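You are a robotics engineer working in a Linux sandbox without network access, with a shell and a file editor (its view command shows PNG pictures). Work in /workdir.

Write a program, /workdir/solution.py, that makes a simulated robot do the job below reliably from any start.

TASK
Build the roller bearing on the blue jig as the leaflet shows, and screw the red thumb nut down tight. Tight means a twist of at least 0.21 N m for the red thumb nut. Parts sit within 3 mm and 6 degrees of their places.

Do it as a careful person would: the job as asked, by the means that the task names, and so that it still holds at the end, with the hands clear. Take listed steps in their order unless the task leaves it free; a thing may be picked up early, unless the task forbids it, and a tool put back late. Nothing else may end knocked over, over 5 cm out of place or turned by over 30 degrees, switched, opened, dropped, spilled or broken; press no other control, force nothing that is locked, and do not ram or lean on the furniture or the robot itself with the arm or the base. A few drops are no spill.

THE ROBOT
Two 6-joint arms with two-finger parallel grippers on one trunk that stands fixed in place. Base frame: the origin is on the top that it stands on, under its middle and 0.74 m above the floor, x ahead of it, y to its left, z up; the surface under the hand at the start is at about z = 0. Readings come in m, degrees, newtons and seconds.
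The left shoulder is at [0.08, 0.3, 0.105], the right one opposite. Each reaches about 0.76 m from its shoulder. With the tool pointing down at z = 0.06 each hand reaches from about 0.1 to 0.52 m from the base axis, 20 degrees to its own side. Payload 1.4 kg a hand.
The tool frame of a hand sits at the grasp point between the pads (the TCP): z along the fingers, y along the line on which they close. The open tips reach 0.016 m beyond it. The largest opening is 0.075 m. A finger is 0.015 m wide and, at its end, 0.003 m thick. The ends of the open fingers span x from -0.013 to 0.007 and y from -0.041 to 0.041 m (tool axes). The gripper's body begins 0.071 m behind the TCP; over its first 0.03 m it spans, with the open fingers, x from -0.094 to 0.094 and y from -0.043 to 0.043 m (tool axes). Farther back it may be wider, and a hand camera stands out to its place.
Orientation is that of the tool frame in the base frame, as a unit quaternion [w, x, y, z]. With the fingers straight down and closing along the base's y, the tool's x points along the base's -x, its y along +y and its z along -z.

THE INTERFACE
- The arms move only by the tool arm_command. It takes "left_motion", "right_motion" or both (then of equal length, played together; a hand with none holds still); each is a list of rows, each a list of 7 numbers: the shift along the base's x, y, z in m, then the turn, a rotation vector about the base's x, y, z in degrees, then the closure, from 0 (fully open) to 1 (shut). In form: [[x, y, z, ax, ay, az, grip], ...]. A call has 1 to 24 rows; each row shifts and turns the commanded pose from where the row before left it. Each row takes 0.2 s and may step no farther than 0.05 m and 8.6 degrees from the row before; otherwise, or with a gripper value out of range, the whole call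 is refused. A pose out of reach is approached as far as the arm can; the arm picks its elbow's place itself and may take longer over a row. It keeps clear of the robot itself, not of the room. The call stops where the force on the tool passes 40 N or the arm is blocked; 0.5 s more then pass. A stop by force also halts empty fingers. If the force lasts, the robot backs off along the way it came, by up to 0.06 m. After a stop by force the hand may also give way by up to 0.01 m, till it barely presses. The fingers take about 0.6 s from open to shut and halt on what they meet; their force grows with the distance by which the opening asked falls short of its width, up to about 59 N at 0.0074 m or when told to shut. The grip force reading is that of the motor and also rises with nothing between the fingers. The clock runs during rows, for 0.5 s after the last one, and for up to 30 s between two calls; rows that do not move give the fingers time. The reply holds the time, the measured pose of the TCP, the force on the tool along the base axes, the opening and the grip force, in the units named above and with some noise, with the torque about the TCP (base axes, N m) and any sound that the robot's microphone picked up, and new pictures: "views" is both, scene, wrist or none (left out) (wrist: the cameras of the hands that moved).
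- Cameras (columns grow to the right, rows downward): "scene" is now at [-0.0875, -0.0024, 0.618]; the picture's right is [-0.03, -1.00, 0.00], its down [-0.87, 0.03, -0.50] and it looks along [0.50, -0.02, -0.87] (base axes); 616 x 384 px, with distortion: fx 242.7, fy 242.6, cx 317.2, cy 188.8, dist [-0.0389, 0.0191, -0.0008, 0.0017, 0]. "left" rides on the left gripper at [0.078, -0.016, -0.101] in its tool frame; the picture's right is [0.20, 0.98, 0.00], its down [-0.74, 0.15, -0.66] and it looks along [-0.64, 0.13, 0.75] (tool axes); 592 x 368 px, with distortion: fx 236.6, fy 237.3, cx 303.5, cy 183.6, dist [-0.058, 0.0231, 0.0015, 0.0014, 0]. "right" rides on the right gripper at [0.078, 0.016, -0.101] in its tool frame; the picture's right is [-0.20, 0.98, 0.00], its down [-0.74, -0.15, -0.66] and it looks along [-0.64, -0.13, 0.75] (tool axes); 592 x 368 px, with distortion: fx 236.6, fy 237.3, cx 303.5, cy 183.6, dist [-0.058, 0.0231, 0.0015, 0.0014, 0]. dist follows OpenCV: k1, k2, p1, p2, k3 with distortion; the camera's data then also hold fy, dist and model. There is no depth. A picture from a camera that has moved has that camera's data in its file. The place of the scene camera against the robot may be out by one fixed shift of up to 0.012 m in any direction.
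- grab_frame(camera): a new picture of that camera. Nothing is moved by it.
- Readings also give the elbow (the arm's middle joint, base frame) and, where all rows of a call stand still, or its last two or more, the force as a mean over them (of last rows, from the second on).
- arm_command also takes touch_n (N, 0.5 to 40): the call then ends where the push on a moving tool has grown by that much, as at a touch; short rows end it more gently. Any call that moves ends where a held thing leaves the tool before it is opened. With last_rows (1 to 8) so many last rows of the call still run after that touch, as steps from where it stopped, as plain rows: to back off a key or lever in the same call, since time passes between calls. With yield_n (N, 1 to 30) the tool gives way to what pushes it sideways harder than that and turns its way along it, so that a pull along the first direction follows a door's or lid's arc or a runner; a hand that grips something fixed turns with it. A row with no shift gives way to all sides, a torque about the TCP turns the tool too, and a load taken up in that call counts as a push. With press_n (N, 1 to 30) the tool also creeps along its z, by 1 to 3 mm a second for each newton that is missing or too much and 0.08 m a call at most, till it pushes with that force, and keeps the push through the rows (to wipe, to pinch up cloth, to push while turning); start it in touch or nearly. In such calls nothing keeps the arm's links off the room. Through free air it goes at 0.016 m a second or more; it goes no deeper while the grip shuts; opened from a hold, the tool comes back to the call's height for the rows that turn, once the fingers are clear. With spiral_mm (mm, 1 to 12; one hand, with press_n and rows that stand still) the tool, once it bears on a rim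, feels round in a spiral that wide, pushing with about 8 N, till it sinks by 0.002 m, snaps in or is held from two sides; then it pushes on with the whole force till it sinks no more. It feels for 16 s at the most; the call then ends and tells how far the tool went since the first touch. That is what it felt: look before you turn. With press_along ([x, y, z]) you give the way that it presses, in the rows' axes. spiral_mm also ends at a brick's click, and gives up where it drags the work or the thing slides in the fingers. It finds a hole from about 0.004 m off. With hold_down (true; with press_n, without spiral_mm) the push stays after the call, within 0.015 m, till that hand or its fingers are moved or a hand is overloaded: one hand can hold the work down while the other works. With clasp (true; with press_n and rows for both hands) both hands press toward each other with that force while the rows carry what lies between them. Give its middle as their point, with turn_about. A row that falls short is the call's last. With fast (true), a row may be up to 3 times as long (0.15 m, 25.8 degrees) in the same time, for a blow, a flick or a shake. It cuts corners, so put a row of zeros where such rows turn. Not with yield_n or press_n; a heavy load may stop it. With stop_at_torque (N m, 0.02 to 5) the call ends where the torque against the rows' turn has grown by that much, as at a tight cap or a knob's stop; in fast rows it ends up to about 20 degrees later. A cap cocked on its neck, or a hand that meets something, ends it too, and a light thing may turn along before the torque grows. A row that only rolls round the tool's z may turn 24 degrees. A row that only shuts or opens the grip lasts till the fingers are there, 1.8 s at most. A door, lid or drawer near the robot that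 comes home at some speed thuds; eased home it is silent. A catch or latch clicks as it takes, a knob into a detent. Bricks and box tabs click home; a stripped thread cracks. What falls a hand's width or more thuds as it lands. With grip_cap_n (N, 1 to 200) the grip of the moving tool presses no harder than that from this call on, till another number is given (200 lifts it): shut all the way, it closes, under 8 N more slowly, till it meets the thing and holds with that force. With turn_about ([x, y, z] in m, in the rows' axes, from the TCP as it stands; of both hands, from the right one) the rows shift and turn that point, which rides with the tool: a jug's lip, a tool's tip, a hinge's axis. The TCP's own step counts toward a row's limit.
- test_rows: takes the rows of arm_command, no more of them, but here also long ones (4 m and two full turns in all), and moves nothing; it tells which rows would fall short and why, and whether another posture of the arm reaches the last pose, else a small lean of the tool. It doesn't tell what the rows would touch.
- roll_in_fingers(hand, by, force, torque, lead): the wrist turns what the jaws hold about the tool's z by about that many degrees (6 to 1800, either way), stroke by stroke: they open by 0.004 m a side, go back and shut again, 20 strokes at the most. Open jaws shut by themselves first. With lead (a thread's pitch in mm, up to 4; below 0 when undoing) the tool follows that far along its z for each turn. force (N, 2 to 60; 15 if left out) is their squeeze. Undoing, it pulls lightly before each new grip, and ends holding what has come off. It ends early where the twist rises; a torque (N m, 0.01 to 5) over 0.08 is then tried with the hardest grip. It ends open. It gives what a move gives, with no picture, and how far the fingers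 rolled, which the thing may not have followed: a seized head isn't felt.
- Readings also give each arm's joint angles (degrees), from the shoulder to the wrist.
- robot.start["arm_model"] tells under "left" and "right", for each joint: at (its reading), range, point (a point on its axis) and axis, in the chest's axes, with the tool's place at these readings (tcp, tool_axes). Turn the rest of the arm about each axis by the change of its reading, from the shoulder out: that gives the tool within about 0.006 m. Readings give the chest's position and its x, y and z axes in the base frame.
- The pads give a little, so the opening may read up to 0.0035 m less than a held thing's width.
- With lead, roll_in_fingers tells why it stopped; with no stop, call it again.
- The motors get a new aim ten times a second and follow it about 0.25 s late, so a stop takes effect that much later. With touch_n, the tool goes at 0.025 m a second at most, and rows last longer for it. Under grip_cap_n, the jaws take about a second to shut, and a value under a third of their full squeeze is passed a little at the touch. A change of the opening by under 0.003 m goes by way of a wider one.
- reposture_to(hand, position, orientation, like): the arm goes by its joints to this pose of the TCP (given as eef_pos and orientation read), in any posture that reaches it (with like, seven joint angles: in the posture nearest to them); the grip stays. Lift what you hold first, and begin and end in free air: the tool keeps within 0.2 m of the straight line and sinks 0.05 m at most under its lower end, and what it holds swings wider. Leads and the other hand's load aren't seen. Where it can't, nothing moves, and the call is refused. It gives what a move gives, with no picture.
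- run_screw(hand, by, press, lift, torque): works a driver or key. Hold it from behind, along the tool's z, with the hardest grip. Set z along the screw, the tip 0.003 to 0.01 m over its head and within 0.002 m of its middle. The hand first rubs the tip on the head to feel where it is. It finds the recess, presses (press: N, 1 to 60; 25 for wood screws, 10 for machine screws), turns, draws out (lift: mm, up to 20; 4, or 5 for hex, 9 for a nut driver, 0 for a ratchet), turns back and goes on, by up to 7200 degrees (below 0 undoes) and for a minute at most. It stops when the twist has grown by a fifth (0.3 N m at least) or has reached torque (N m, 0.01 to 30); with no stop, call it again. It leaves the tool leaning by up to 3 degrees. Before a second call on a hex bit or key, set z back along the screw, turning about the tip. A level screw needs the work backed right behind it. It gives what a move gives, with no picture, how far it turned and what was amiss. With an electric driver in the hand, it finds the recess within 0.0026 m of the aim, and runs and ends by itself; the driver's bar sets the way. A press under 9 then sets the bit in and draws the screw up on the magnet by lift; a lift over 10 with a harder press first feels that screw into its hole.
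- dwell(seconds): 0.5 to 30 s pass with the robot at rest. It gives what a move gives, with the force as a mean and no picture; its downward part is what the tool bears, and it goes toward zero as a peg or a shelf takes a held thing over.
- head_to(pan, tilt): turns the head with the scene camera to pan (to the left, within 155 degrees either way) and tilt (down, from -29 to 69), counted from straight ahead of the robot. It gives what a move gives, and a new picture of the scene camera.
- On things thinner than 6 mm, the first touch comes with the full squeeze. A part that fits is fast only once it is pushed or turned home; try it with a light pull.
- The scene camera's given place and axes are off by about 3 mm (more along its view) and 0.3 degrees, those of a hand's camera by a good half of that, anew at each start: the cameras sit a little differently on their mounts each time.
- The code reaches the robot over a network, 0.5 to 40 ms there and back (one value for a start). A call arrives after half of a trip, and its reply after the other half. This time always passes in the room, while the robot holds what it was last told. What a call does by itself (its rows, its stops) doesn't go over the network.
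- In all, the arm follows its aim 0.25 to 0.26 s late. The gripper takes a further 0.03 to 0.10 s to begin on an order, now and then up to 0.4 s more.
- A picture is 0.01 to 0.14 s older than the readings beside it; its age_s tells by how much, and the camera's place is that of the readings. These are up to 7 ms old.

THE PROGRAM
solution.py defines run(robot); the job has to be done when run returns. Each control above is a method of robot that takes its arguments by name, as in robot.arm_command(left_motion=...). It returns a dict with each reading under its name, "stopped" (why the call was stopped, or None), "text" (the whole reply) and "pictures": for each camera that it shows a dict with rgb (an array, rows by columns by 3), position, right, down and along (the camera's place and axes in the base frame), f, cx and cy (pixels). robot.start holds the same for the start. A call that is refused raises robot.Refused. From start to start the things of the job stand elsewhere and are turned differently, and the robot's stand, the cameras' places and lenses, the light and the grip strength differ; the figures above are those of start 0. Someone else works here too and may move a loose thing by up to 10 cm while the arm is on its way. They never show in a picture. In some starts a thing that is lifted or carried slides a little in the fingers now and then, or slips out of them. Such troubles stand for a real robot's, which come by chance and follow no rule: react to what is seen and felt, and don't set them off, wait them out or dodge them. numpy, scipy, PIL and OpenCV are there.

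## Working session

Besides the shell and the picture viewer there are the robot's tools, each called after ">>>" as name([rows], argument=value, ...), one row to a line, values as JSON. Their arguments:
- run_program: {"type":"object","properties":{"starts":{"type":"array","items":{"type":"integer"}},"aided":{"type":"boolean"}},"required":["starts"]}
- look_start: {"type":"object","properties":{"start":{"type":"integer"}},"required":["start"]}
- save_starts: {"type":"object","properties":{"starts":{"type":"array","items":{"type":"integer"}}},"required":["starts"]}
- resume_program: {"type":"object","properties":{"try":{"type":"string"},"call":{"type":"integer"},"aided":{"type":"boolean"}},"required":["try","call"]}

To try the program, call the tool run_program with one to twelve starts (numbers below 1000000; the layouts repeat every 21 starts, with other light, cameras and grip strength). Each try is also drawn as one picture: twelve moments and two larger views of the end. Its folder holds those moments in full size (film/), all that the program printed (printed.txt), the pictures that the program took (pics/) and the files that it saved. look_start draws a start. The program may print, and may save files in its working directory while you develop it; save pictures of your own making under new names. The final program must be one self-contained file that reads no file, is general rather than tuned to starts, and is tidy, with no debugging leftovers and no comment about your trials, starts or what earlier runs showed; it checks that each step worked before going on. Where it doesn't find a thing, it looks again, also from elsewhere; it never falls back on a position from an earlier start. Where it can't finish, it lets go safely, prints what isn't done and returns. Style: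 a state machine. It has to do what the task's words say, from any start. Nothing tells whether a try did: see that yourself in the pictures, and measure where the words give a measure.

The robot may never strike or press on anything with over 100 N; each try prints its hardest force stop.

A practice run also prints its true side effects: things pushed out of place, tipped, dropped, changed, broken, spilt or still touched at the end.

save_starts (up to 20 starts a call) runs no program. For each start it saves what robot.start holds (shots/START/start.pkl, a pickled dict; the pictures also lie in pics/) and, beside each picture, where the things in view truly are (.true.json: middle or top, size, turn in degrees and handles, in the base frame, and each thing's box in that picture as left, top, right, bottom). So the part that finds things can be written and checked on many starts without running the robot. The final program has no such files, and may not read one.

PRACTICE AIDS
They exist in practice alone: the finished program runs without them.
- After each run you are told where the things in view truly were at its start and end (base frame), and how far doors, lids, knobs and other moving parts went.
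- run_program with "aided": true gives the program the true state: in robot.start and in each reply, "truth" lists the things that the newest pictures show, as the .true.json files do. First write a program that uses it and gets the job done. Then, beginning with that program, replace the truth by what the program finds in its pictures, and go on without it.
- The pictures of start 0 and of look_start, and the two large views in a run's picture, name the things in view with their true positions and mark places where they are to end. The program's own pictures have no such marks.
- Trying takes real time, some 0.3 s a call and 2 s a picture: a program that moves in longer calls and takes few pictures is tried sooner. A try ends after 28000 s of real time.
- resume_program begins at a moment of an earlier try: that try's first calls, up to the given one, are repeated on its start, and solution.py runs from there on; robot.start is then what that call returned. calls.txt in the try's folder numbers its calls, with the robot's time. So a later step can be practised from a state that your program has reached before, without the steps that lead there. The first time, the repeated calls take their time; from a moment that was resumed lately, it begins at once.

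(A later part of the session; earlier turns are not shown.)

```bash
cd /workdir && cat src/m_plan.py src/h_arm.py
```

```text
# --------------------------------------------------------------------------
# Choosing hands, grips and places
# --------------------------------------------------------------------------

CARRY_LEVEL = CLUTTER_TOP + 0.015
OVER_STUD = STUD[3] + 0.012
YAWS = np.arange(0, 360, 15) * DEG
PITCHES = np.array([0, 5, -5, 10, -10, 15, -15, 22, -22, 30, -30, 40, 50]) * DEG
PITCH_COST, DETOUR_COST = 1 / (8 * DEG), 2.0
LET_GO = 6 * MM
STRETCHED = -33 * DEG
STROKE_STEP = 8 * DEG
ALIKE = np.repeat([0.02, 20 * DEG], 3)


def park_posture(name):
    swing = SIDE[name] * 100 * DEG
    return inverse(name, Pose(arm_base(name) * [1, 1, 0] + heading(swing) * 0.28 + UP * 0.15, tool_axes(swing, 10 * DEG)))


@dataclass(eq=False)
class Stand:
    """Where a hand takes or leaves a part: the part's pose, and the posture high above."""

    pose: Pose
    above: np.ndarray
    cost: float


@dataclass(eq=False)
class Move:
    """A part's way: direct to the jig, or else to a better place on the bench."""

    hand: Hand
    part: Part
    grip: Pose
    pick: Stand
    cost: float
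    direct: bool = True


def cheapest(options):
    return min(filter(None, options), key=lambda option: option.cost, default=None)


def best_stand(hand, space, poses, grip, opening, rise, least, dislike=lambda pose: 0.0):
    """Of the poses of a part held by grip, the one that the hand serves best; None if none."""
    options, points = [], hand_points(opening)
    for pose in poses:
        q = hand.posture(pose @ grip, exact=False)
        if q is not None:
            cramped, stretched = max(0.0, 1 - joint_room(q) / (6 * DEG)), max(0.0, STRETCHED - q[2]) / (8 * DEG)
            options.append((0.1 * q[5] ** 2 + 0.3 * cramped + stretched + dislike(pose), pose, q))
    best = None
    for cost, pose, q in sorted(options, key=lambda option: option[0]):
        if best and cost > best.cost:
            break
        tool = pose @ grip
        gap = space.gap(tool.to_world(points) + UP * np.array([0, 0.012, 0.03])[:, None, None]).min()
        cost += 2 * max(0.0, 1 - gap / (2.5 * least))
        if gap > least and (best is None or cost < best.cost):
            above = hand.raised(tool, rise, exact=False)
            room = 0.0 if above is None else space.room(hand.name, [q, above], points[points[:, 2] < -0.06])
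            if room > 0.01:
                best = cheapest([best, Stand(pose, above, cost + 2 * ramp(room, 0.025, 0.01))])
    return best


def yaws_of(kind, yaw):
    return yaw + np.arange(0, 2 * np.pi - 0.01, kind.turn) if kind.turn else YAWS


def grips_of(kind):
    """(cost, grip) of the ways to hold a part.

    A fallen roller is taken aslant, to be stood up; if it is hemmed in, it is
    first taken from above, by its side or by its ends, to a free place.
    """
    if kind is FALLEN:
        return ([(cost, grip_pose(kind.pinch, pitch * DEG)) for cost, pitch in ((0, -35), (0, 40), (2, -29), (2, 33))]
                + [(12 + abs(pitch) * PITCH_COST + ahead, Pose(R=rot_z(turn)) @ grip_pose(kind.pinch + [ahead * MM, 0, 0], pitch))
                   for pitch in PITCHES[:9] for turn in (0, np.pi / 2) for ahead in (0, 4)])
    return [(abs(pitch) * PITCH_COST, grip_pose(kind.pinch * [1, side, 1], pitch))
            for pitch in PITCHES for side in ((1, -1) if kind.pinch[1] else (1,))]


def resting_poses(kind, grip, place):
    """The poses in which a part may be left at a place; a fallen roller held aslant then all but stands."""
    leans = [Pose()]
    if kind is FALLEN and abs(grip.R[0, 2]) > np.sin(25.5 * DEG):
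        turns = np.sign(grip.R[0, 2]) * np.array([80, 73]) * DEG
        leans = [Pose(UP * (ROLLER.height / 2 * abs(np.sin(a)) + ROLLER.radius * np.cos(a)), rot_y(a)) @ Pose(-UP * ROLLER.radius)
                 for a in turns]
    return [Pose(place, rot_z(yaw)) @ lean for lean in leans for yaw in YAWS]


def viewing_posture(hand, place, yaw, lean, tilt, distance):
    """The posture in which a hand's camera looks at a place; the angles, in degrees, count from the way out to it."""
    out = unit((place - arm_base(hand.name)) * [1, 1, 0])
    R = rot_vec((np.cross(out, UP) * lean + out * tilt) * DEG) @ tool_axes(np.arctan2(out[1], out[0]) + yaw * DEG)
    q = inverse(hand.name, Pose(place - R @ hand.eye.mount.to_world(UP * distance), R))
    return q if joint_room(q) > 3 * DEG else None


class Planner:
    """Works out how the parts get from the bench to the jig."""

    def __init__(self, bench, hands):
        self.bench, self.hands, self.mishaps = bench, hands, []

    @property
    def builder(self):
        return min(self.hands, key=lambda hand: flat_distance(arm_base(hand.name), self.bench.jig.p))

    def other(self, hand):
        return next(other for other in self.hands if other is not hand)

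    def space(self, hand, fine=False, without=None):
        """The obstacles for a hand; it works among the parts only while the other is parked."""
        space, other = self.bench.space(fine, without), self.other(hand)
        space.add_arm(other.name, park_posture(other.name) if fine else other.arm.q)
        return space

    def taking(self, hand, part, pose, grip, near=None):
        """The stand for taking a part that is at pose, turned about like near if that is given; unlike those that failed."""
        def failures(pose):
            return sum(move.hand is hand and (np.abs((move.pick.pose @ move.grip).twist_to(pose @ grip)) < ALIKE).all()
                       for move in self.mishaps)

        yaws = yaws_of(part.kind, pose.yaw)
        yaws = yaws if near is None else [min(yaws, key=lambda yaw: abs(wrap(yaw - near.yaw)))]
        return best_stand(hand, self.space(hand, True, part), [Pose(pose.p, rot_z(yaw)) for yaw in yaws], grip,
                          part.kind.widths[0], CARRY_LEVEL, 1.5 * MM if near or pose.p[2] else 3 * MM, failures)

    def stroke(self, hand, grip):
        """The longest run of yaws, clockwise, through which a hand can turn the nut with a grip."""
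        space, points, jig = self.space(hand, True), hand_points(NUT.widths[0]), self.bench.jig.p
        out, runs = jig - arm_base(hand.name), [[]]
        for yaw in np.arctan2(out[1], out[0]) + np.arange(16, -17, -1) * STROKE_STEP:
            postures = [hand.posture(Pose(jig + UP * level, rot_z(yaw)) @ grip, exact=False) for level in (NUT.seat, NUT.release)]
            if all(q is not None and q[2] > 1.5 * STRETCHED for q in postures) and space.room(hand.name, postures[:1], points) > 8 * MM:
                runs[-1].append(yaw)
            else:
                runs.append([])
        return max(runs, key=len)

    def entering(self, hand, kind, grip):
        """The stand for building a part in; its pose is the one at which the part enters."""
        jig, place = self.bench.jig, self.bench.entry(kind)
        out = unit((place - jig.p) * [1, 1, 0]) * (kind is ROLLER)
        yaws, cost = yaws_of(kind, jig.yaw), 0.0
        if kind is NUT:
            stroke = self.stroke(hand, grip)
            yaws, cost = stroke[:len(stroke) // 2], 30 / (len(stroke) + 1)
        return best_stand(hand, self.space(hand, True), [Pose(place, rot_z(yaw)) for yaw in yaws], grip,
                          kind.widths[2] + LET_GO, OVER_STUD - kind.entry, 1.5 * MM,
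                          lambda pose: cost + 0.4 * (out @ out - pose.R[:, 0] @ out))

    def touching(self, hand, point):
        """The stand, with its grip, at which the shut fingertips touch a point on the jig."""
        space, poses = self.space(hand, True), [Pose(point, rot_z(yaw)) for yaw in YAWS]
        for pitch in PITCHES:
            grip = grip_pose(np.zeros(3), pitch)
            stand = best_stand(hand, space, poses, grip, 0.0, max(OVER_STUD - point[2], 0.015), 1.5 * MM)
            if stand:
                return stand, grip
        raise Setback(f"the {hand.name} fingertips cannot get at the work")

    def entries(self, kind):
        """(cost, hand, grip) of the ways to build a part in, cheapest first."""
        found = []
        for hand in self.hands:
            for cost, grip in grips_of(kind):
                stand = self.entering(hand, kind, grip)
                found += [(cost + stand.cost, hand, grip)] if stand else []
        return sorted(found, key=lambda entry: entry[0])

    def direct(self, entries, parts, limit, pose=None):
        """The cheapest move, under limit, of one of the parts straight to the jig."""
        best = None
        for cost, hand, grip in entries:
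            for part in parts:
                pick = cost < limit and self.taking(hand, part, pose or part.pose, grip)
                if pick and cost + pick.cost < limit:
                    best = Move(hand, part, grip, pick, cost + pick.cost)
                    limit = best.cost - 0.1
        return best

    def free_room(self, part, places):
        """How much room is left around a part that stands at each of the places."""
        space = self.bench.space(True, part, floor=-1.0)
        for name in SIDE:
            space.add_column(arm_base(name), 0.12, 0.1)
        space.add_leaflet(self.bench.leaflet, 0.07)
        return space.gap(places * [1, 1, 0] + UP * 4 * MM) - part.kind.radius

    def leaving(self, hand, part, grip):
        """The stand at which a hand leaves a part on the bench, where the builder gets it with ease."""
        places = block(np.arange(0.12, 0.56, 0.015), np.arange(-0.6, 0.6, 0.015), [0.0])
        room = self.free_room(part, places)
        reach, own, way = (np.hypot(*(places - p)[:, :2].T) for p in (arm_base(self.builder.name), arm_base(hand.name), part.pose.p))
        costs = np.maximum(0, 1 - room / 0.04) * 2 + ((reach - 0.3) / 0.17) ** 4 + way
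        order = [k for k in np.argsort(costs) if room[k] > 0.02 and 0.18 < reach[k] < 0.48 and own[k] < 0.7]
        space, failed = self.space(hand, True, part), []
        for k in order:
            if all(flat_distance(places[k], place) > 0.025 for place in failed):
                stand = best_stand(hand, space, resting_poses(part.kind, grip, places[k]), grip,
                                   part.kind.widths[2] + LET_GO, CARRY_LEVEL, 3 * MM)
                if stand:
                    return Stand(stand.pose, stand.above, stand.cost + costs[k] - way[k])
                failed.append(places[k])
        return None

    def relay(self, part, hands):
        """The cheapest move of a part to a place from which it goes to the jig with ease."""
        best = None
        for hand in hands:
            for cost, grip in grips_of(part.kind):
                pick = (best is None or cost / 4 < best.cost) and self.taking(hand, part, part.pose, grip)
                stand = pick and self.leaving(hand, part, grip)
                if stand:
                    best = cheapest([best, Move(hand, part, grip, pick, cost / 4 + pick.cost + stand.cost, False)])
        return best

    def next_move(self, busy, loose):
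        """The next move of one of the loose parts; the hand that is busy brings over what it can before it makes way."""
        kind = self.bench.next_kind
        parts = [part for part in loose if part.kind is kind]
        entries = self.entries(kind)
        if not entries:
            return None
        limit = entries[0][0] + DETOUR_COST
        mine = self.direct([entry for entry in entries if entry[1] is busy], parts, limit)
        if mine:
            return mine
        stranded = [part for part in parts if not part.brought and not self.direct(entries, [part], limit)]
        if busy is not self.builder:
            for part in stranded:
                move = self.relay(part, [busy])
                if move and (move.cost < 2 or len(stranded) == len(parts)):
                    return move
        stranded += [part for part in loose if part.kind is FALLEN and kind is ROLLER]
        return (self.direct(entries, parts, limit) or next(filter(None, (self.relay(part, self.hands) for part in stranded)), None)
                or self.direct(entries, parts, np.inf))

    def sighting_postures(self, hand, count):
        """Postures from which the hand's camera sees the marks, chosen to tell most about the arm."""
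        space, points, options = self.space(hand), hand_points(FULL_OPENING), []
        for mark in self.bench.marks:
            for *angles, distance in product((-90, -45, 0, 45, 90), (0, 25), (-12, 12), (0.2, 0.29)):
                q = viewing_posture(hand, mark.pose.p, *angles, distance)
                if q is not None and space.room(hand.name, [q], points) > 0.025:
                    slope = hand.eye.slopes((q, np.zeros(6), NO_LOAD), mark.pose.p)[0] * Eye.DOUBT
                    options.append((q, slope / np.repeat([2 * MM * distance / 0.2, 0.5 * DEG], 3)[:, None]))
        known, chosen = np.eye(len(Eye.DOUBT)), []
        while options and len(chosen) < count:
            q, slope = options.pop(np.argmax([np.linalg.slogdet(known + s.T @ s)[1] for _, s in options]))
            known += slope.T @ slope
            chosen.append(q)
        return sorted(chosen, key=lambda q: q[5])

    def outlooks(self, start):
        """(hand, posture, place) from which the hands' cameras look at the jig from all sides and over all of the bench.

        Those near start come first.
        """
        jig, space, points, options = self.bench.jig.p, self.bench.space(), hand_points(FULL_OPENING), []
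        targets = [(jig, yaw) for yaw in (-90, 0, 90)] + [(start * [1, 1, 0], 0)]
        targets += [(place, (-40, 40)[k % 2]) for k, place in enumerate(block(np.arange(0.1, 0.8, 0.16), np.arange(-0.64, 0.7, 0.16), [0.0]))]
        for place, yaw in targets:
            hands = sorted(self.hands, key=lambda hand: flat_distance(arm_base(hand.name), place) - 0.1 * (hand is self.builder))
            ways = ((hand, viewing_posture(hand, place, yaw, lean, 0, distance))
                    for hand in hands for lean, distance in ((0, 0.26), (-15, 0.24), (15, 0.36)))
            options += islice(((hand, q, place) for hand, q in ways if q is not None and space.room(hand.name, [q], points) > 0.025), 1)
        order = [(self.builder, None, start)]
        while options:
            hand, _, last = order[-1]
            costs = [flat_distance(place, start) + flat_distance(place, last) + 0.3 * (other is not hand) for other, _, place in options]
            order.append(options.pop(np.argmin(costs)))
        return order[1:]


# --------------------------------------------------------------------------
# Moving an arm
# --------------------------------------------------------------------------

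FULL_OPENING = 0.075
PLAY = np.array([0.17, 0.05, 0.05, 0.06, 0.12, 0.18]) * DEG
DRAG = np.array([0.33, 0.1, 0.85, 0.75, 0.75, 0.65]) * DEG
DRAG_PER_TORQUE = np.array([0, 0.12, 0, 0, 0, 0]) * DEG
STIFFNESS = np.array([80, 80, 80, 10, 10, 10])
BRISK, GENTLE, SLOW = 0.045, 0.021, 0.005


class Setback(Exception):
    """Something did not go as planned; the job takes stock and goes on."""


class Arm:
    """One arm in terms of its motors' angles.

    Friction holds each joint short of its aim, so the aim is set ahead by a
    lead that is learnt on the way.  side tells on which side of its play each
    joint rests; goals are postures of the links, which lag by that play.
    """

    def __init__(self, robot, name):
        self.robot, self.name = robot, name
        self.reply = robot.start
        self.q = joints_of_reply(name, self.reply)
        self.aim = self.refuge = None
        self.side, self.load, self.grip = np.zeros(6), NO_LOAD, 0.0
        self.learnt = np.zeros((2, 6))

    @property
    def opening(self):
        return self.reply[self.name + "_gripper_width"]

    @property
    def links(self):
        return self.q - PLAY * self.side

    @property
    def state(self):
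        return self.q, self.side, self.load

    def note(self, reply, passed=()):
        """Take in a reply, after a move through the postures passed."""
        self.reply = reply
        for q in list(passed) + [joints_of_reply(self.name, reply)]:
            self.side = np.clip(self.side + (q - self.q) / PLAY, -1, 1)
            self.q = q

    def lead(self, q, way):
        """How far the aim lies ahead of q for joints that go that way (1 or -1; 0 to rest)."""
        own = weight_torques(self.name, q)
        drag = DRAG + DRAG_PER_TORQUE * np.abs(own) + (self.learnt[0] - self.learnt[1]) / 2
        return way * drag + self.learnt.mean(0) - (weight_torques(self.name, q, self.load) - own) / STIFFNESS

    def learn(self, goal, way):
        miss = np.clip(goal - self.q, -0.8 * DEG, 0.8 * DEG)
        self.learnt = np.clip(self.learnt + 0.3 * miss * np.array([way > 0, way < 0]), -1.2 * DEG, 1.2 * DEG)

    def fix_aim(self):
        """Make the aim known again, after a call that ended at a place of its own choice; back off if that was out of reach."""
        self.aim, self.refuge = self.q + self.lead(self.q, 0) if self.refuge is None else self.refuge, None
        tool = forward(self.name, self.aim)
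        x, y, z, w = Rotation.from_matrix(tool.R).as_quat()
        self.note(self.robot.reposture_to(hand=self.name, position=tool.p.tolist(), orientation=[w, x, y, z],
                                          like=reading_of_joints(self.name, self.aim)))

    def send(self, aims, grips=None, passed=(), look=False, **options):
        """Play a row for each aim; raises Setback if the call ends early."""
        path = [self.aim] + aims
        poses = [forward(self.name, q) for q in path]
        grips = grips or [self.grip] * len(aims)
        rows = [[*(a.twist_to(b) / np.repeat([1, DEG], 3)).tolist(), float(grip)]
                for a, b, grip in zip(poses, poses[1:], grips)]
        self.aim, self.grip = aims[-1], grips[-1]
        for first in range(0, len(rows), 24):
            if look and first + 24 >= len(rows):
                options["views"] = "wrist"
            reply = self.robot.arm_command(**{self.name + "_motion": rows[first:first + 24]}, **options)
            stop = reply["stopped"] or next((key for key in reply if "out of reach" in key), None)
            if stop:
                self.note(reply)
                reached = np.argmin(np.abs(np.array(path) - self.q).max(1))
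                self.aim, self.refuge = None, path[max(reached - 2, 0)] if "out of reach" in stop else None
                raise Setback(f"the {self.name} arm stopped: {stop}")
        self.note(reply, passed)

    def rows_to(self, a, b, pace=BRISK):
        """Aims from a (left out) to b, each within the limits of a row."""
        count = 1
        while True:
            aims = [a + (b - a) * k / count for k in range(count + 1)]
            poses = [forward(self.name, q) for q in aims]
            steps = np.linalg.norm(np.reshape([p.twist_to(n) for p, n in zip(poses, poses[1:])], (-1, 2, 3)), axis=2)
            excess = (steps / [pace, 8.4 * DEG]).max()
            if excess <= 1:
                return aims[1:]
            count = max(count + 1, int(count * excess))

    def follow(self, legs, opening=None, settle=1, look=False, open_first=False):
        """Go by straight joint moves through legs, a list of (posture, pace).

        After settle rows of rest the aim is drawn back, which stops all creep.
        """
        if self.aim is None:
            self.fix_aim()
        aims, passed, way, run = [self.aim] * (1 + open_first), [self.q], np.zeros(6), np.zeros(6)
        for links, pace in legs:
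            q = passed[-1]
            step = links - q + PLAY * np.where(way, way, self.side)
            way = np.where(np.abs(step) > 0.1 * DEG, np.sign(step), way)
            goal = np.where(np.abs(step) > 0.1 * DEG, links + PLAY * way, q)
            run = np.where(run * (goal - q) > 0, run, 0) + goal - q
            start = q + self.lead(q, way)
            if pace < BRISK and np.abs(start - aims[-1]).max() > 1 * DEG:
                aims += self.rows_to(aims[-1], start)
            aims += self.rows_to(aims[-1], goal + self.lead(goal, way), pace)
            passed.append(goal)
        if settle:
            aims += aims[-1:] * settle + [goal + self.lead(goal, 0.2 * way)]
        grips = None if opening is None else [1 - opening / FULL_OPENING] * (len(aims) - 1)
        self.send(aims[1:], grips, passed[1:-1], look)
        return goal, way * (np.abs(run) > 0.7 * DEG)

    def trim(self, links, tolerance):
        """Inch the joints toward links till each is within its tolerance; they move in jerks."""
        push, last, rest = np.zeros(6), np.zeros(6), self.q
        for _ in range(8):
            way = np.sign(links - self.links) * (np.abs(links - self.links) > tolerance)
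            if not way.any():
                break
            push = np.where(way == last, push + 0.1 * DEG, -0.05 * DEG)
            goal, last = np.where(way, links + PLAY * way, np.where(np.isinf(tolerance), rest, self.q)), way
            aim = goal + self.lead(goal, way) + way * push
            self.send([aim, aim, goal + self.lead(goal, 0)])

    def set_opening(self, opening, look=False):
        self.send([self.aim], [1 - opening / FULL_OPENING], look=look)
```

```bash
cd /workdir && cat src/f_body.py src/g_space.py src/k_hand.py
```

```text
# --------------------------------------------------------------------------
# The robot's own body
# --------------------------------------------------------------------------

TRUNK_FOOT, TRUNK_RADIUS, SHOULDER_ROOM = 0.062, 0.03, 0.075
TRUNK_AXIS = np.array([(0.0, 0.0, 0.04), (-0.11, 0.0, 0.45)])
CAMERA_BLOCK = block((0.05, 0.1), (-0.035, 0.035), (-0.135, -0.085))
SPHERE = unit(np.array([(a, b, c) for a in (-1, 0, 1) for b in (-1, 0, 1) for c in (-1, 0, 1) if a or b or c], float))


def arm_capsules(hand, q):
    """The links from the bench to the hand as (end, end, radius)."""
    tool, (shoulder, elbow, wrist, swivel) = arm_chain(hand, q)
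    base = arm_base(hand)
    bulge = rot_z(q[0]) @ rot_y(q[1] + q[2]) @ (UP * FOREARM[2])
    return [(base * [1, 1, 0.2], base, 0.05), (shoulder, elbow, 0.043), (elbow, elbow + bulge, 0.056),
            (elbow + bulge, wrist, 0.04), (wrist, swivel, 0.046), (swivel, swivel + tool.R[:, 2] * 0.06, 0.04)]


def hide_hand(view, tool, opening, margin=2):
    for corners in finger_blocks(opening) + [HAND_BODY]:
        view.hide(tool.to_world(corners), margin)


def hide_arm(view, hand, q, opening):
    for a, b, radius in arm_capsules(hand, q):
        view.hide(np.vstack([a + SPHERE * radius, b + SPHERE * radius]), 1)
    tool = forward(hand, q)
    hide_hand(view, tool, opening, 4)
    view.hide(tool.to_world(np.vstack([CAMERA_BLOCK, HAND_BODY[HAND_BODY[:, 2] < -0.1]])))


def hide_stand(view):
    """The trunk, and the plates on which the arms stand."""
    view.hide(SPHERE * [TRUNK_FOOT, TRUNK_FOOT, 0.02] + UP * 0.02)
    view.hide(np.vstack([SPHERE * TRUNK_RADIUS + end for end in TRUNK_AXIS]))
    for hand in SIDE:
        view.hide(block((-0.04, 0.04), (-0.103, 0.103), (0, 0.005)) + arm_base(hand) * [1, 1, 0], 1)


# --------------------------------------------------------------------------
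# Free space and ways through it
# --------------------------------------------------------------------------

CLUTTER_TOP = 0.04


def hand_points(opening):
    """Points all over the hand, in the tool's frame."""
    z = np.array([16.5, 11, 6, 0, -6, -12, -20, -30, -41, -52, -62]) * MM
    x0, x1, thick = (np.interp(-z, -FINGER_SECTIONS[:, 0], FINGER_SECTIONS[:, k]) for k in (1, 2, 3))
    fingers = [np.c_[x0 + (x1 - x0) * along, s * (opening / 2 + thick * across), z]
               for along in (0, 0.33, 0.67, 1) for across in (0, 1) for s in (1, -1)]
    body = block(np.linspace(-0.094, 0.012, 5), np.linspace(-0.066, 0.066, 5), (-0.066, -0.12))
    camera = block((0.04, 0.07, 0.096), (-0.04, 0, 0.04), (-0.08, -0.135))
    return np.vstack(fingers + [body, camera])


def capsule_gap(points, a, b, radius):
    t = np.clip(((points - a) * (b - a)).sum(-1) / ((b - a) ** 2).sum(-1), 0, 1)
    return np.linalg.norm(points - a - t[..., None] * (b - a), axis=-1) - radius


class Space:
    """What an arm must not touch; each obstacle gives the points' distances from it."""

    def __init__(self, floor=0.0):
        self.obstacles = [lambda p: p[..., 2] - floor]
        self.add_capsule(*TRUNK_AXIS, TRUNK_RADIUS)
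        self.add_column(np.zeros(3), TRUNK_FOOT, 0.05)

    def add_capsule(self, a, b, radius):
        self.obstacles.append(lambda p: capsule_gap(p, a, b, radius))

    def add_column(self, place, radius, top):
        self.obstacles.append(lambda p: np.maximum(np.hypot(p[..., 0] - place[0], p[..., 1] - place[1]) - radius,
                                                   p[..., 2] - top))

    def add_slab(self, pose, half, top):
        self.obstacles.append(lambda p: np.maximum((np.abs(pose.to_local(p)[..., :2]) - half).max(-1), p[..., 2] - top))

    def add_leaflet(self, pose, margin):
        top = LEAFLET_SLANT * np.cos(LEAFLET_LEAN)
        normals = np.array([(-np.cos(LEAFLET_LEAN), 0, np.sin(LEAFLET_LEAN)), (1, 0, 0), (0, 1, 0), (0, -1, 0), (0, 0, 1)])
        sides = np.array([0, LEAFLET_DEPTH, LEAFLET_HALF, LEAFLET_HALF, top]) + margin
        self.obstacles.append(lambda p: (pose.to_local(p) @ normals.T - sides).max(-1))

    def add_arm(self, hand, q):
        tool = forward(hand, q)
        self.add_capsule(arm_base(hand) + UP * 0.01, arm_base(hand) + UP * 0.015, SHOULDER_ROOM)
        for capsule in arm_capsules(hand, q):
            self.add_capsule(*capsule)
        self.add_capsule(*tool.to_world(np.array([(-0.05, 0, -0.1), (0.05, 0, -0.1)])), 0.075)
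        self.add_capsule(*tool.to_world(np.array([(-0.01, 0, -0.06), (0.0, 0, -0.01)])), 0.05)

    def gap(self, points):
        return np.min([obstacle(points) for obstacle in self.obstacles], axis=0)

    def room(self, hand, postures, points):
        """The least gap between the obstacles and an arm with these points on its tool."""
        tools, links = zip(*((forward(hand, q), arm_capsules(hand, q)) for q in postures))
        cloud = np.array([tool.to_world(points) for tool in tools])
        a, b, radius = (np.array([[capsule[k] for capsule in arm] for arm in links]) for k in range(3))
        beads = a[:, 2:, None] + (b - a)[:, 2:, None] * np.linspace(0, 1, 4)[:, None]
        own = [capsule_gap(cloud, a[:, k, None], b[:, k, None], radius[0, k] - 13 * MM).min() for k in (0, 1)]
        return min(self.gap(cloud).min(), (self.gap(beads) - radius[:, 2:, None]).min(), *own)


def between(a, b, step):
    """Postures from a (left out) to b, no joint turning by more than step at a time."""
    count = max(1, int(np.ceil(np.abs((b - a) / step).max())))
    return [a + (b - a) * k / count for k in range(1, count + 1)]


JOINT_COST = np.array([1.0, 1.0, 0.8, 0.5, 0.5, 0.25])


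def find_way(space, hand, start, goal, points, margin=0.012):
    """Postures that lead from start to goal by straight joint moves; None if there are none."""
    margin = min(margin, space.room(hand, [start, goal], points) - 2 * MM)

    def free(a, b):
        postures = between(a, b, 3 * DEG / JOINT_COST)
        return all(space.room(hand, part, points) >= margin for part in (postures[::-4], postures))

    def length(way):
        return sum(np.linalg.norm((b - a) * JOINT_COST) for a, b in zip([start] + way, way))

    def drawn_in(swing, roll):
        for reach, height, pitch in ((0.3, 0.16, 10), (0.36, 0.2, 30), (0.24, 0.15, 0), (0.3, 0.25, 30), (0.4, 0.38, 70)):
            q = inverse(hand, Pose(arm_base(hand) * [1, 1, 0] + heading(swing) * reach + UP * height,
                                   tool_axes(swing, pitch * DEG)))
            if joint_room(q) > 0:
                yield np.r_[q[:5], roll]

    if free(start, goal):
        return [goal]
    middle = (start + goal) / 2
    ways = [[middle - np.array([0, 1, 0, 0, 0, 0]) * lift * DEG, goal] for lift in (5, 10, 20)]
    ways += [[via, goal] for q in (start, middle, goal) for via in drawn_in(q[0], q[5])]
    ways += [[a, b, goal] for a, b in zip(drawn_in(start[0], start[5]), drawn_in(goal[0], goal[5]))]
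    ways += [[a, b, goal] for a, b in zip(drawn_in(start[0], 0.0), drawn_in(goal[0], 0.0))]
    return next((way for way in sorted(ways, key=length) if all(map(free, [start] + way, way))), None)


# --------------------------------------------------------------------------
# A hand with its camera and what it holds
# --------------------------------------------------------------------------

PAD = np.array([0.0, 0.0, 11 * MM])
MOUNT_DOUBT = np.array([1.7 * MM] * 3 + [0.17 * DEG] * 3)
WRIST_RESERVE = 1.2 * DEG
SWUNG = [1, 3, 4]


def grip_pose(pinch, pitch):
    """The pose of the tool whose fingertips are at pinch."""
    R = tool_axes(0.0, pitch)
    lowest = ((finger_blocks(0.0)[0] - PAD) @ R.T)[:, 2].min()
    return Pose(pinch - UP * lowest - R @ PAD, R)


def part_points(kind):
    return np.vstack([circle_edge(r, z, STEEL, 12).points for r, z in
                      ((kind.radius, 0), (kind.radius / 2, 0), (kind.radius, kind.height))])


class Hand:
    """An arm, its camera and the part in its fingers.

    bias moves the calibrated pose of the tool to where the last picture put it;
    held is the pose of the part in the tool's frame.
    """

    def __init__(self, robot, name):
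        self.name, self.arm = name, Arm(robot, name)
        self.told_mount = forward(name, self.arm.q).inv() @ View(robot.start["pictures"][name]).told
        self.eye = Eye(name, self.told_mount)
        self.bias, self.mounts, self.bench_colour = Pose(), [], BENCH_GREEN
        self.part = self.held = None

    @property
    def tool(self):
        return self.bias @ self.eye.tool(*self.arm.state)

    @property
    def part_pose(self):
        return self.tool @ self.held

    @property
    def tip_level(self):
        return self.tool.to_world(np.vstack(finger_blocks(self.arm.opening)))[:, 2].min()

    def grips(self, kind):
        """Whether the fingers stand as they do on a part of this kind."""
        return kind.widths[1] < self.arm.opening < kind.widths[2]

    def hold(self, part, held):
        self.part, self.held = part, held
        self.arm.load = (part.kind.mass, held.to_world(UP * part.kind.height / 2)) if part else NO_LOAD

    def points(self, opening=None):
        points = hand_points(self.arm.opening if opening is None else opening)
        return np.vstack([points, self.held.to_world(part_points(self.part.kind))]) if self.part else points

    def view(self):
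        """The picture that came with the last move."""
        view = View(self.arm.reply["pictures"][self.name], self.eye.camera(self.arm.state))
        colour = view.bench_colour()
        self.bench_colour = self.bench_colour if colour is None else colour
        hide_hand(view, self.eye.tool(*self.arm.state), self.arm.opening)
        return view.balance(self.bench_colour)

    def check_mount(self):
        """Measure the camera's seat on the hand by the open fingers in its picture."""
        view, fingers = self.view(), finger_shape(self.arm.opening)
        view.pose, view.hidden = self.told_mount, view.hidden * 0
        fit = fit_outline(view, lambda eye: fingers, Pose(), MOUNT_DOUBT, pivot=view.pose.p, reaches=(6, 4, 2.5, 1.5, 1.5))
        if fit.support > 0.85:
            self.mounts.append(self.told_mount.twist_to(fit.pose.inv() @ self.told_mount))
            self.eye.first_mount = self.told_mount.nudged(np.median(self.mounts, axis=0))

    def measure_held(self, view, standing=False):
        """Measure the part in the fingers, which may still stand on the bench, and tell whether it was made out.

        A ring may sit higher or lower between the pads than thought; a roller is too small to tell that from a shift.
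        """
        tool, kind, fits = self.tool, self.part.kind, []
        small = kind in ROLLERS
        for slide in (None,) if small else (None, 0, -3, 3, 6, 9):
            wide = slide is not None
            shift = [2 if wide else 1.2 if standing else 0.5] * 2 + [0.3 if small else 2 if wide else 1]
            tilt = [0.2, 0.2] if standing else [2 if kind is OUTER else 0.2, 0.3 if small else 3 if wide else 1]
            doubt = np.r_[shift, tilt, 2 if standing and kind.turn else 0.2] * np.repeat([MM, DEG], 3)
            fit = fit_outline(view, kind.close, self.part_pose.shifted(-UP * (slide or 0) * MM), np.kron(np.eye(2), tool.R) * doubt,
                              5 * MM * wide, pivot=tool.to_world(PAD))
            fits.append((fit.support - 0.08 * wide, fit.pose))
            if fit.support > 0.9:
                break
        support, pose = max(fits, key=lambda fit: fit[0])
        if support > (0.7 if small and not standing else 0.5):
            self.held = tool.inv() @ pose
        return support > 0.47

    def posture(self, tool, exact=True):
        """The posture that puts the tool at a pose; None if the arm cannot take it."""
        if exact:
            q = self.eye.posture(self.bias.inv() @ tool, 0, self.arm.load)
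        else:
            q = inverse(self.name, self.eye.foot.inv() @ tool)
            q = None if q is None else q - self.eye.x[:6]
        return q if joint_room(q) > (0 if exact else WRIST_RESERVE) else None

    def raised(self, tool, height, exact=True):
        """The posture with the tool so much higher, leaning outward if the wrist needs that."""
        pad = Pose(tool.to_world(PAD))
        across = unit(np.cross(pad.p - arm_base(self.name), UP))
        for lean in np.arange(0, 0.01 + abs(height) * 0.3 / MM, 1.5) * DEG:
            for sign in (1, -1):
                q = self.posture(pad.nudged(np.r_[UP * height, across * lean * sign]) @ pad.inv() @ tool, exact)
                if joint_room(q) > min(WRIST_RESERVE, height * 0.1 * DEG / MM):
                    return q
        return None

    def shaft(self, tool, heights, pace=GENTLE):
        """Legs along the vertical through a pose of the tool, by way of these heights above it."""
        heights = [h for a, b in zip(heights, heights[1:]) for h in np.linspace(a, b, 2 + int(abs(b - a) / 0.019))[1:]]
        legs = [(self.raised(tool, height), pace) for height in heights]
        if any(q is None for q, _ in legs):
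            raise Setback(f"the {self.name} arm cannot go straight up or down there")
        return legs

    def lift(self, height):
        """Legs that lift the tool: straight up if the arm can, else by the shoulder alone."""
        try:
            return self.shaft(self.tool, [0.0, max(height, 1 * MM)])
        except Setback:
            links = self.arm.links
            return [(links + np.eye(6)[1] * height / joint_twists(self.name, links, self.tool.p)[2, 1], GENTLE)]

    def swung(self, point, goal):
        """Turns of shoulder and wrist that bring a point that rides on the tool to goal."""
        links, turn = self.arm.links, np.zeros(6)
        start = self.eye.tool(links, 0, self.arm.load)
        local = self.tool.to_local(point)
        for _ in range(3):
            now = self.eye.tool(links + turn, 0, self.arm.load).to_world(local)
            slope = joint_twists(self.name, links + turn, now)[:3, SWUNG]
            turn[SWUNG] += np.linalg.solve(slope, goal - point - (now - start.to_world(local)))
        return turn

    def trim(self, point, goal, tolerances):
        """Bring a point to goal by shoulder, wrist pitch and wrist yaw, each within its tolerance in m.

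        Returns how far the wrist had to move it.
        """
        turn, limits = self.swung(point, goal), np.full(6, np.inf)
        levers = np.linalg.norm(joint_twists(self.name, self.arm.q, point)[:3, SWUNG], axis=0)
        limits[SWUNG] = tolerances / levers
        if joint_room(self.arm.links + turn) < -1 * DEG or np.abs(turn[3:]).max() > 4 * DEG:
            raise Setback(f"the {self.name} hand is too far off its place")
        self.arm.trim(self.arm.links + turn, limits)
        return np.linalg.norm((turn[SWUNG] * levers)[1:])
```

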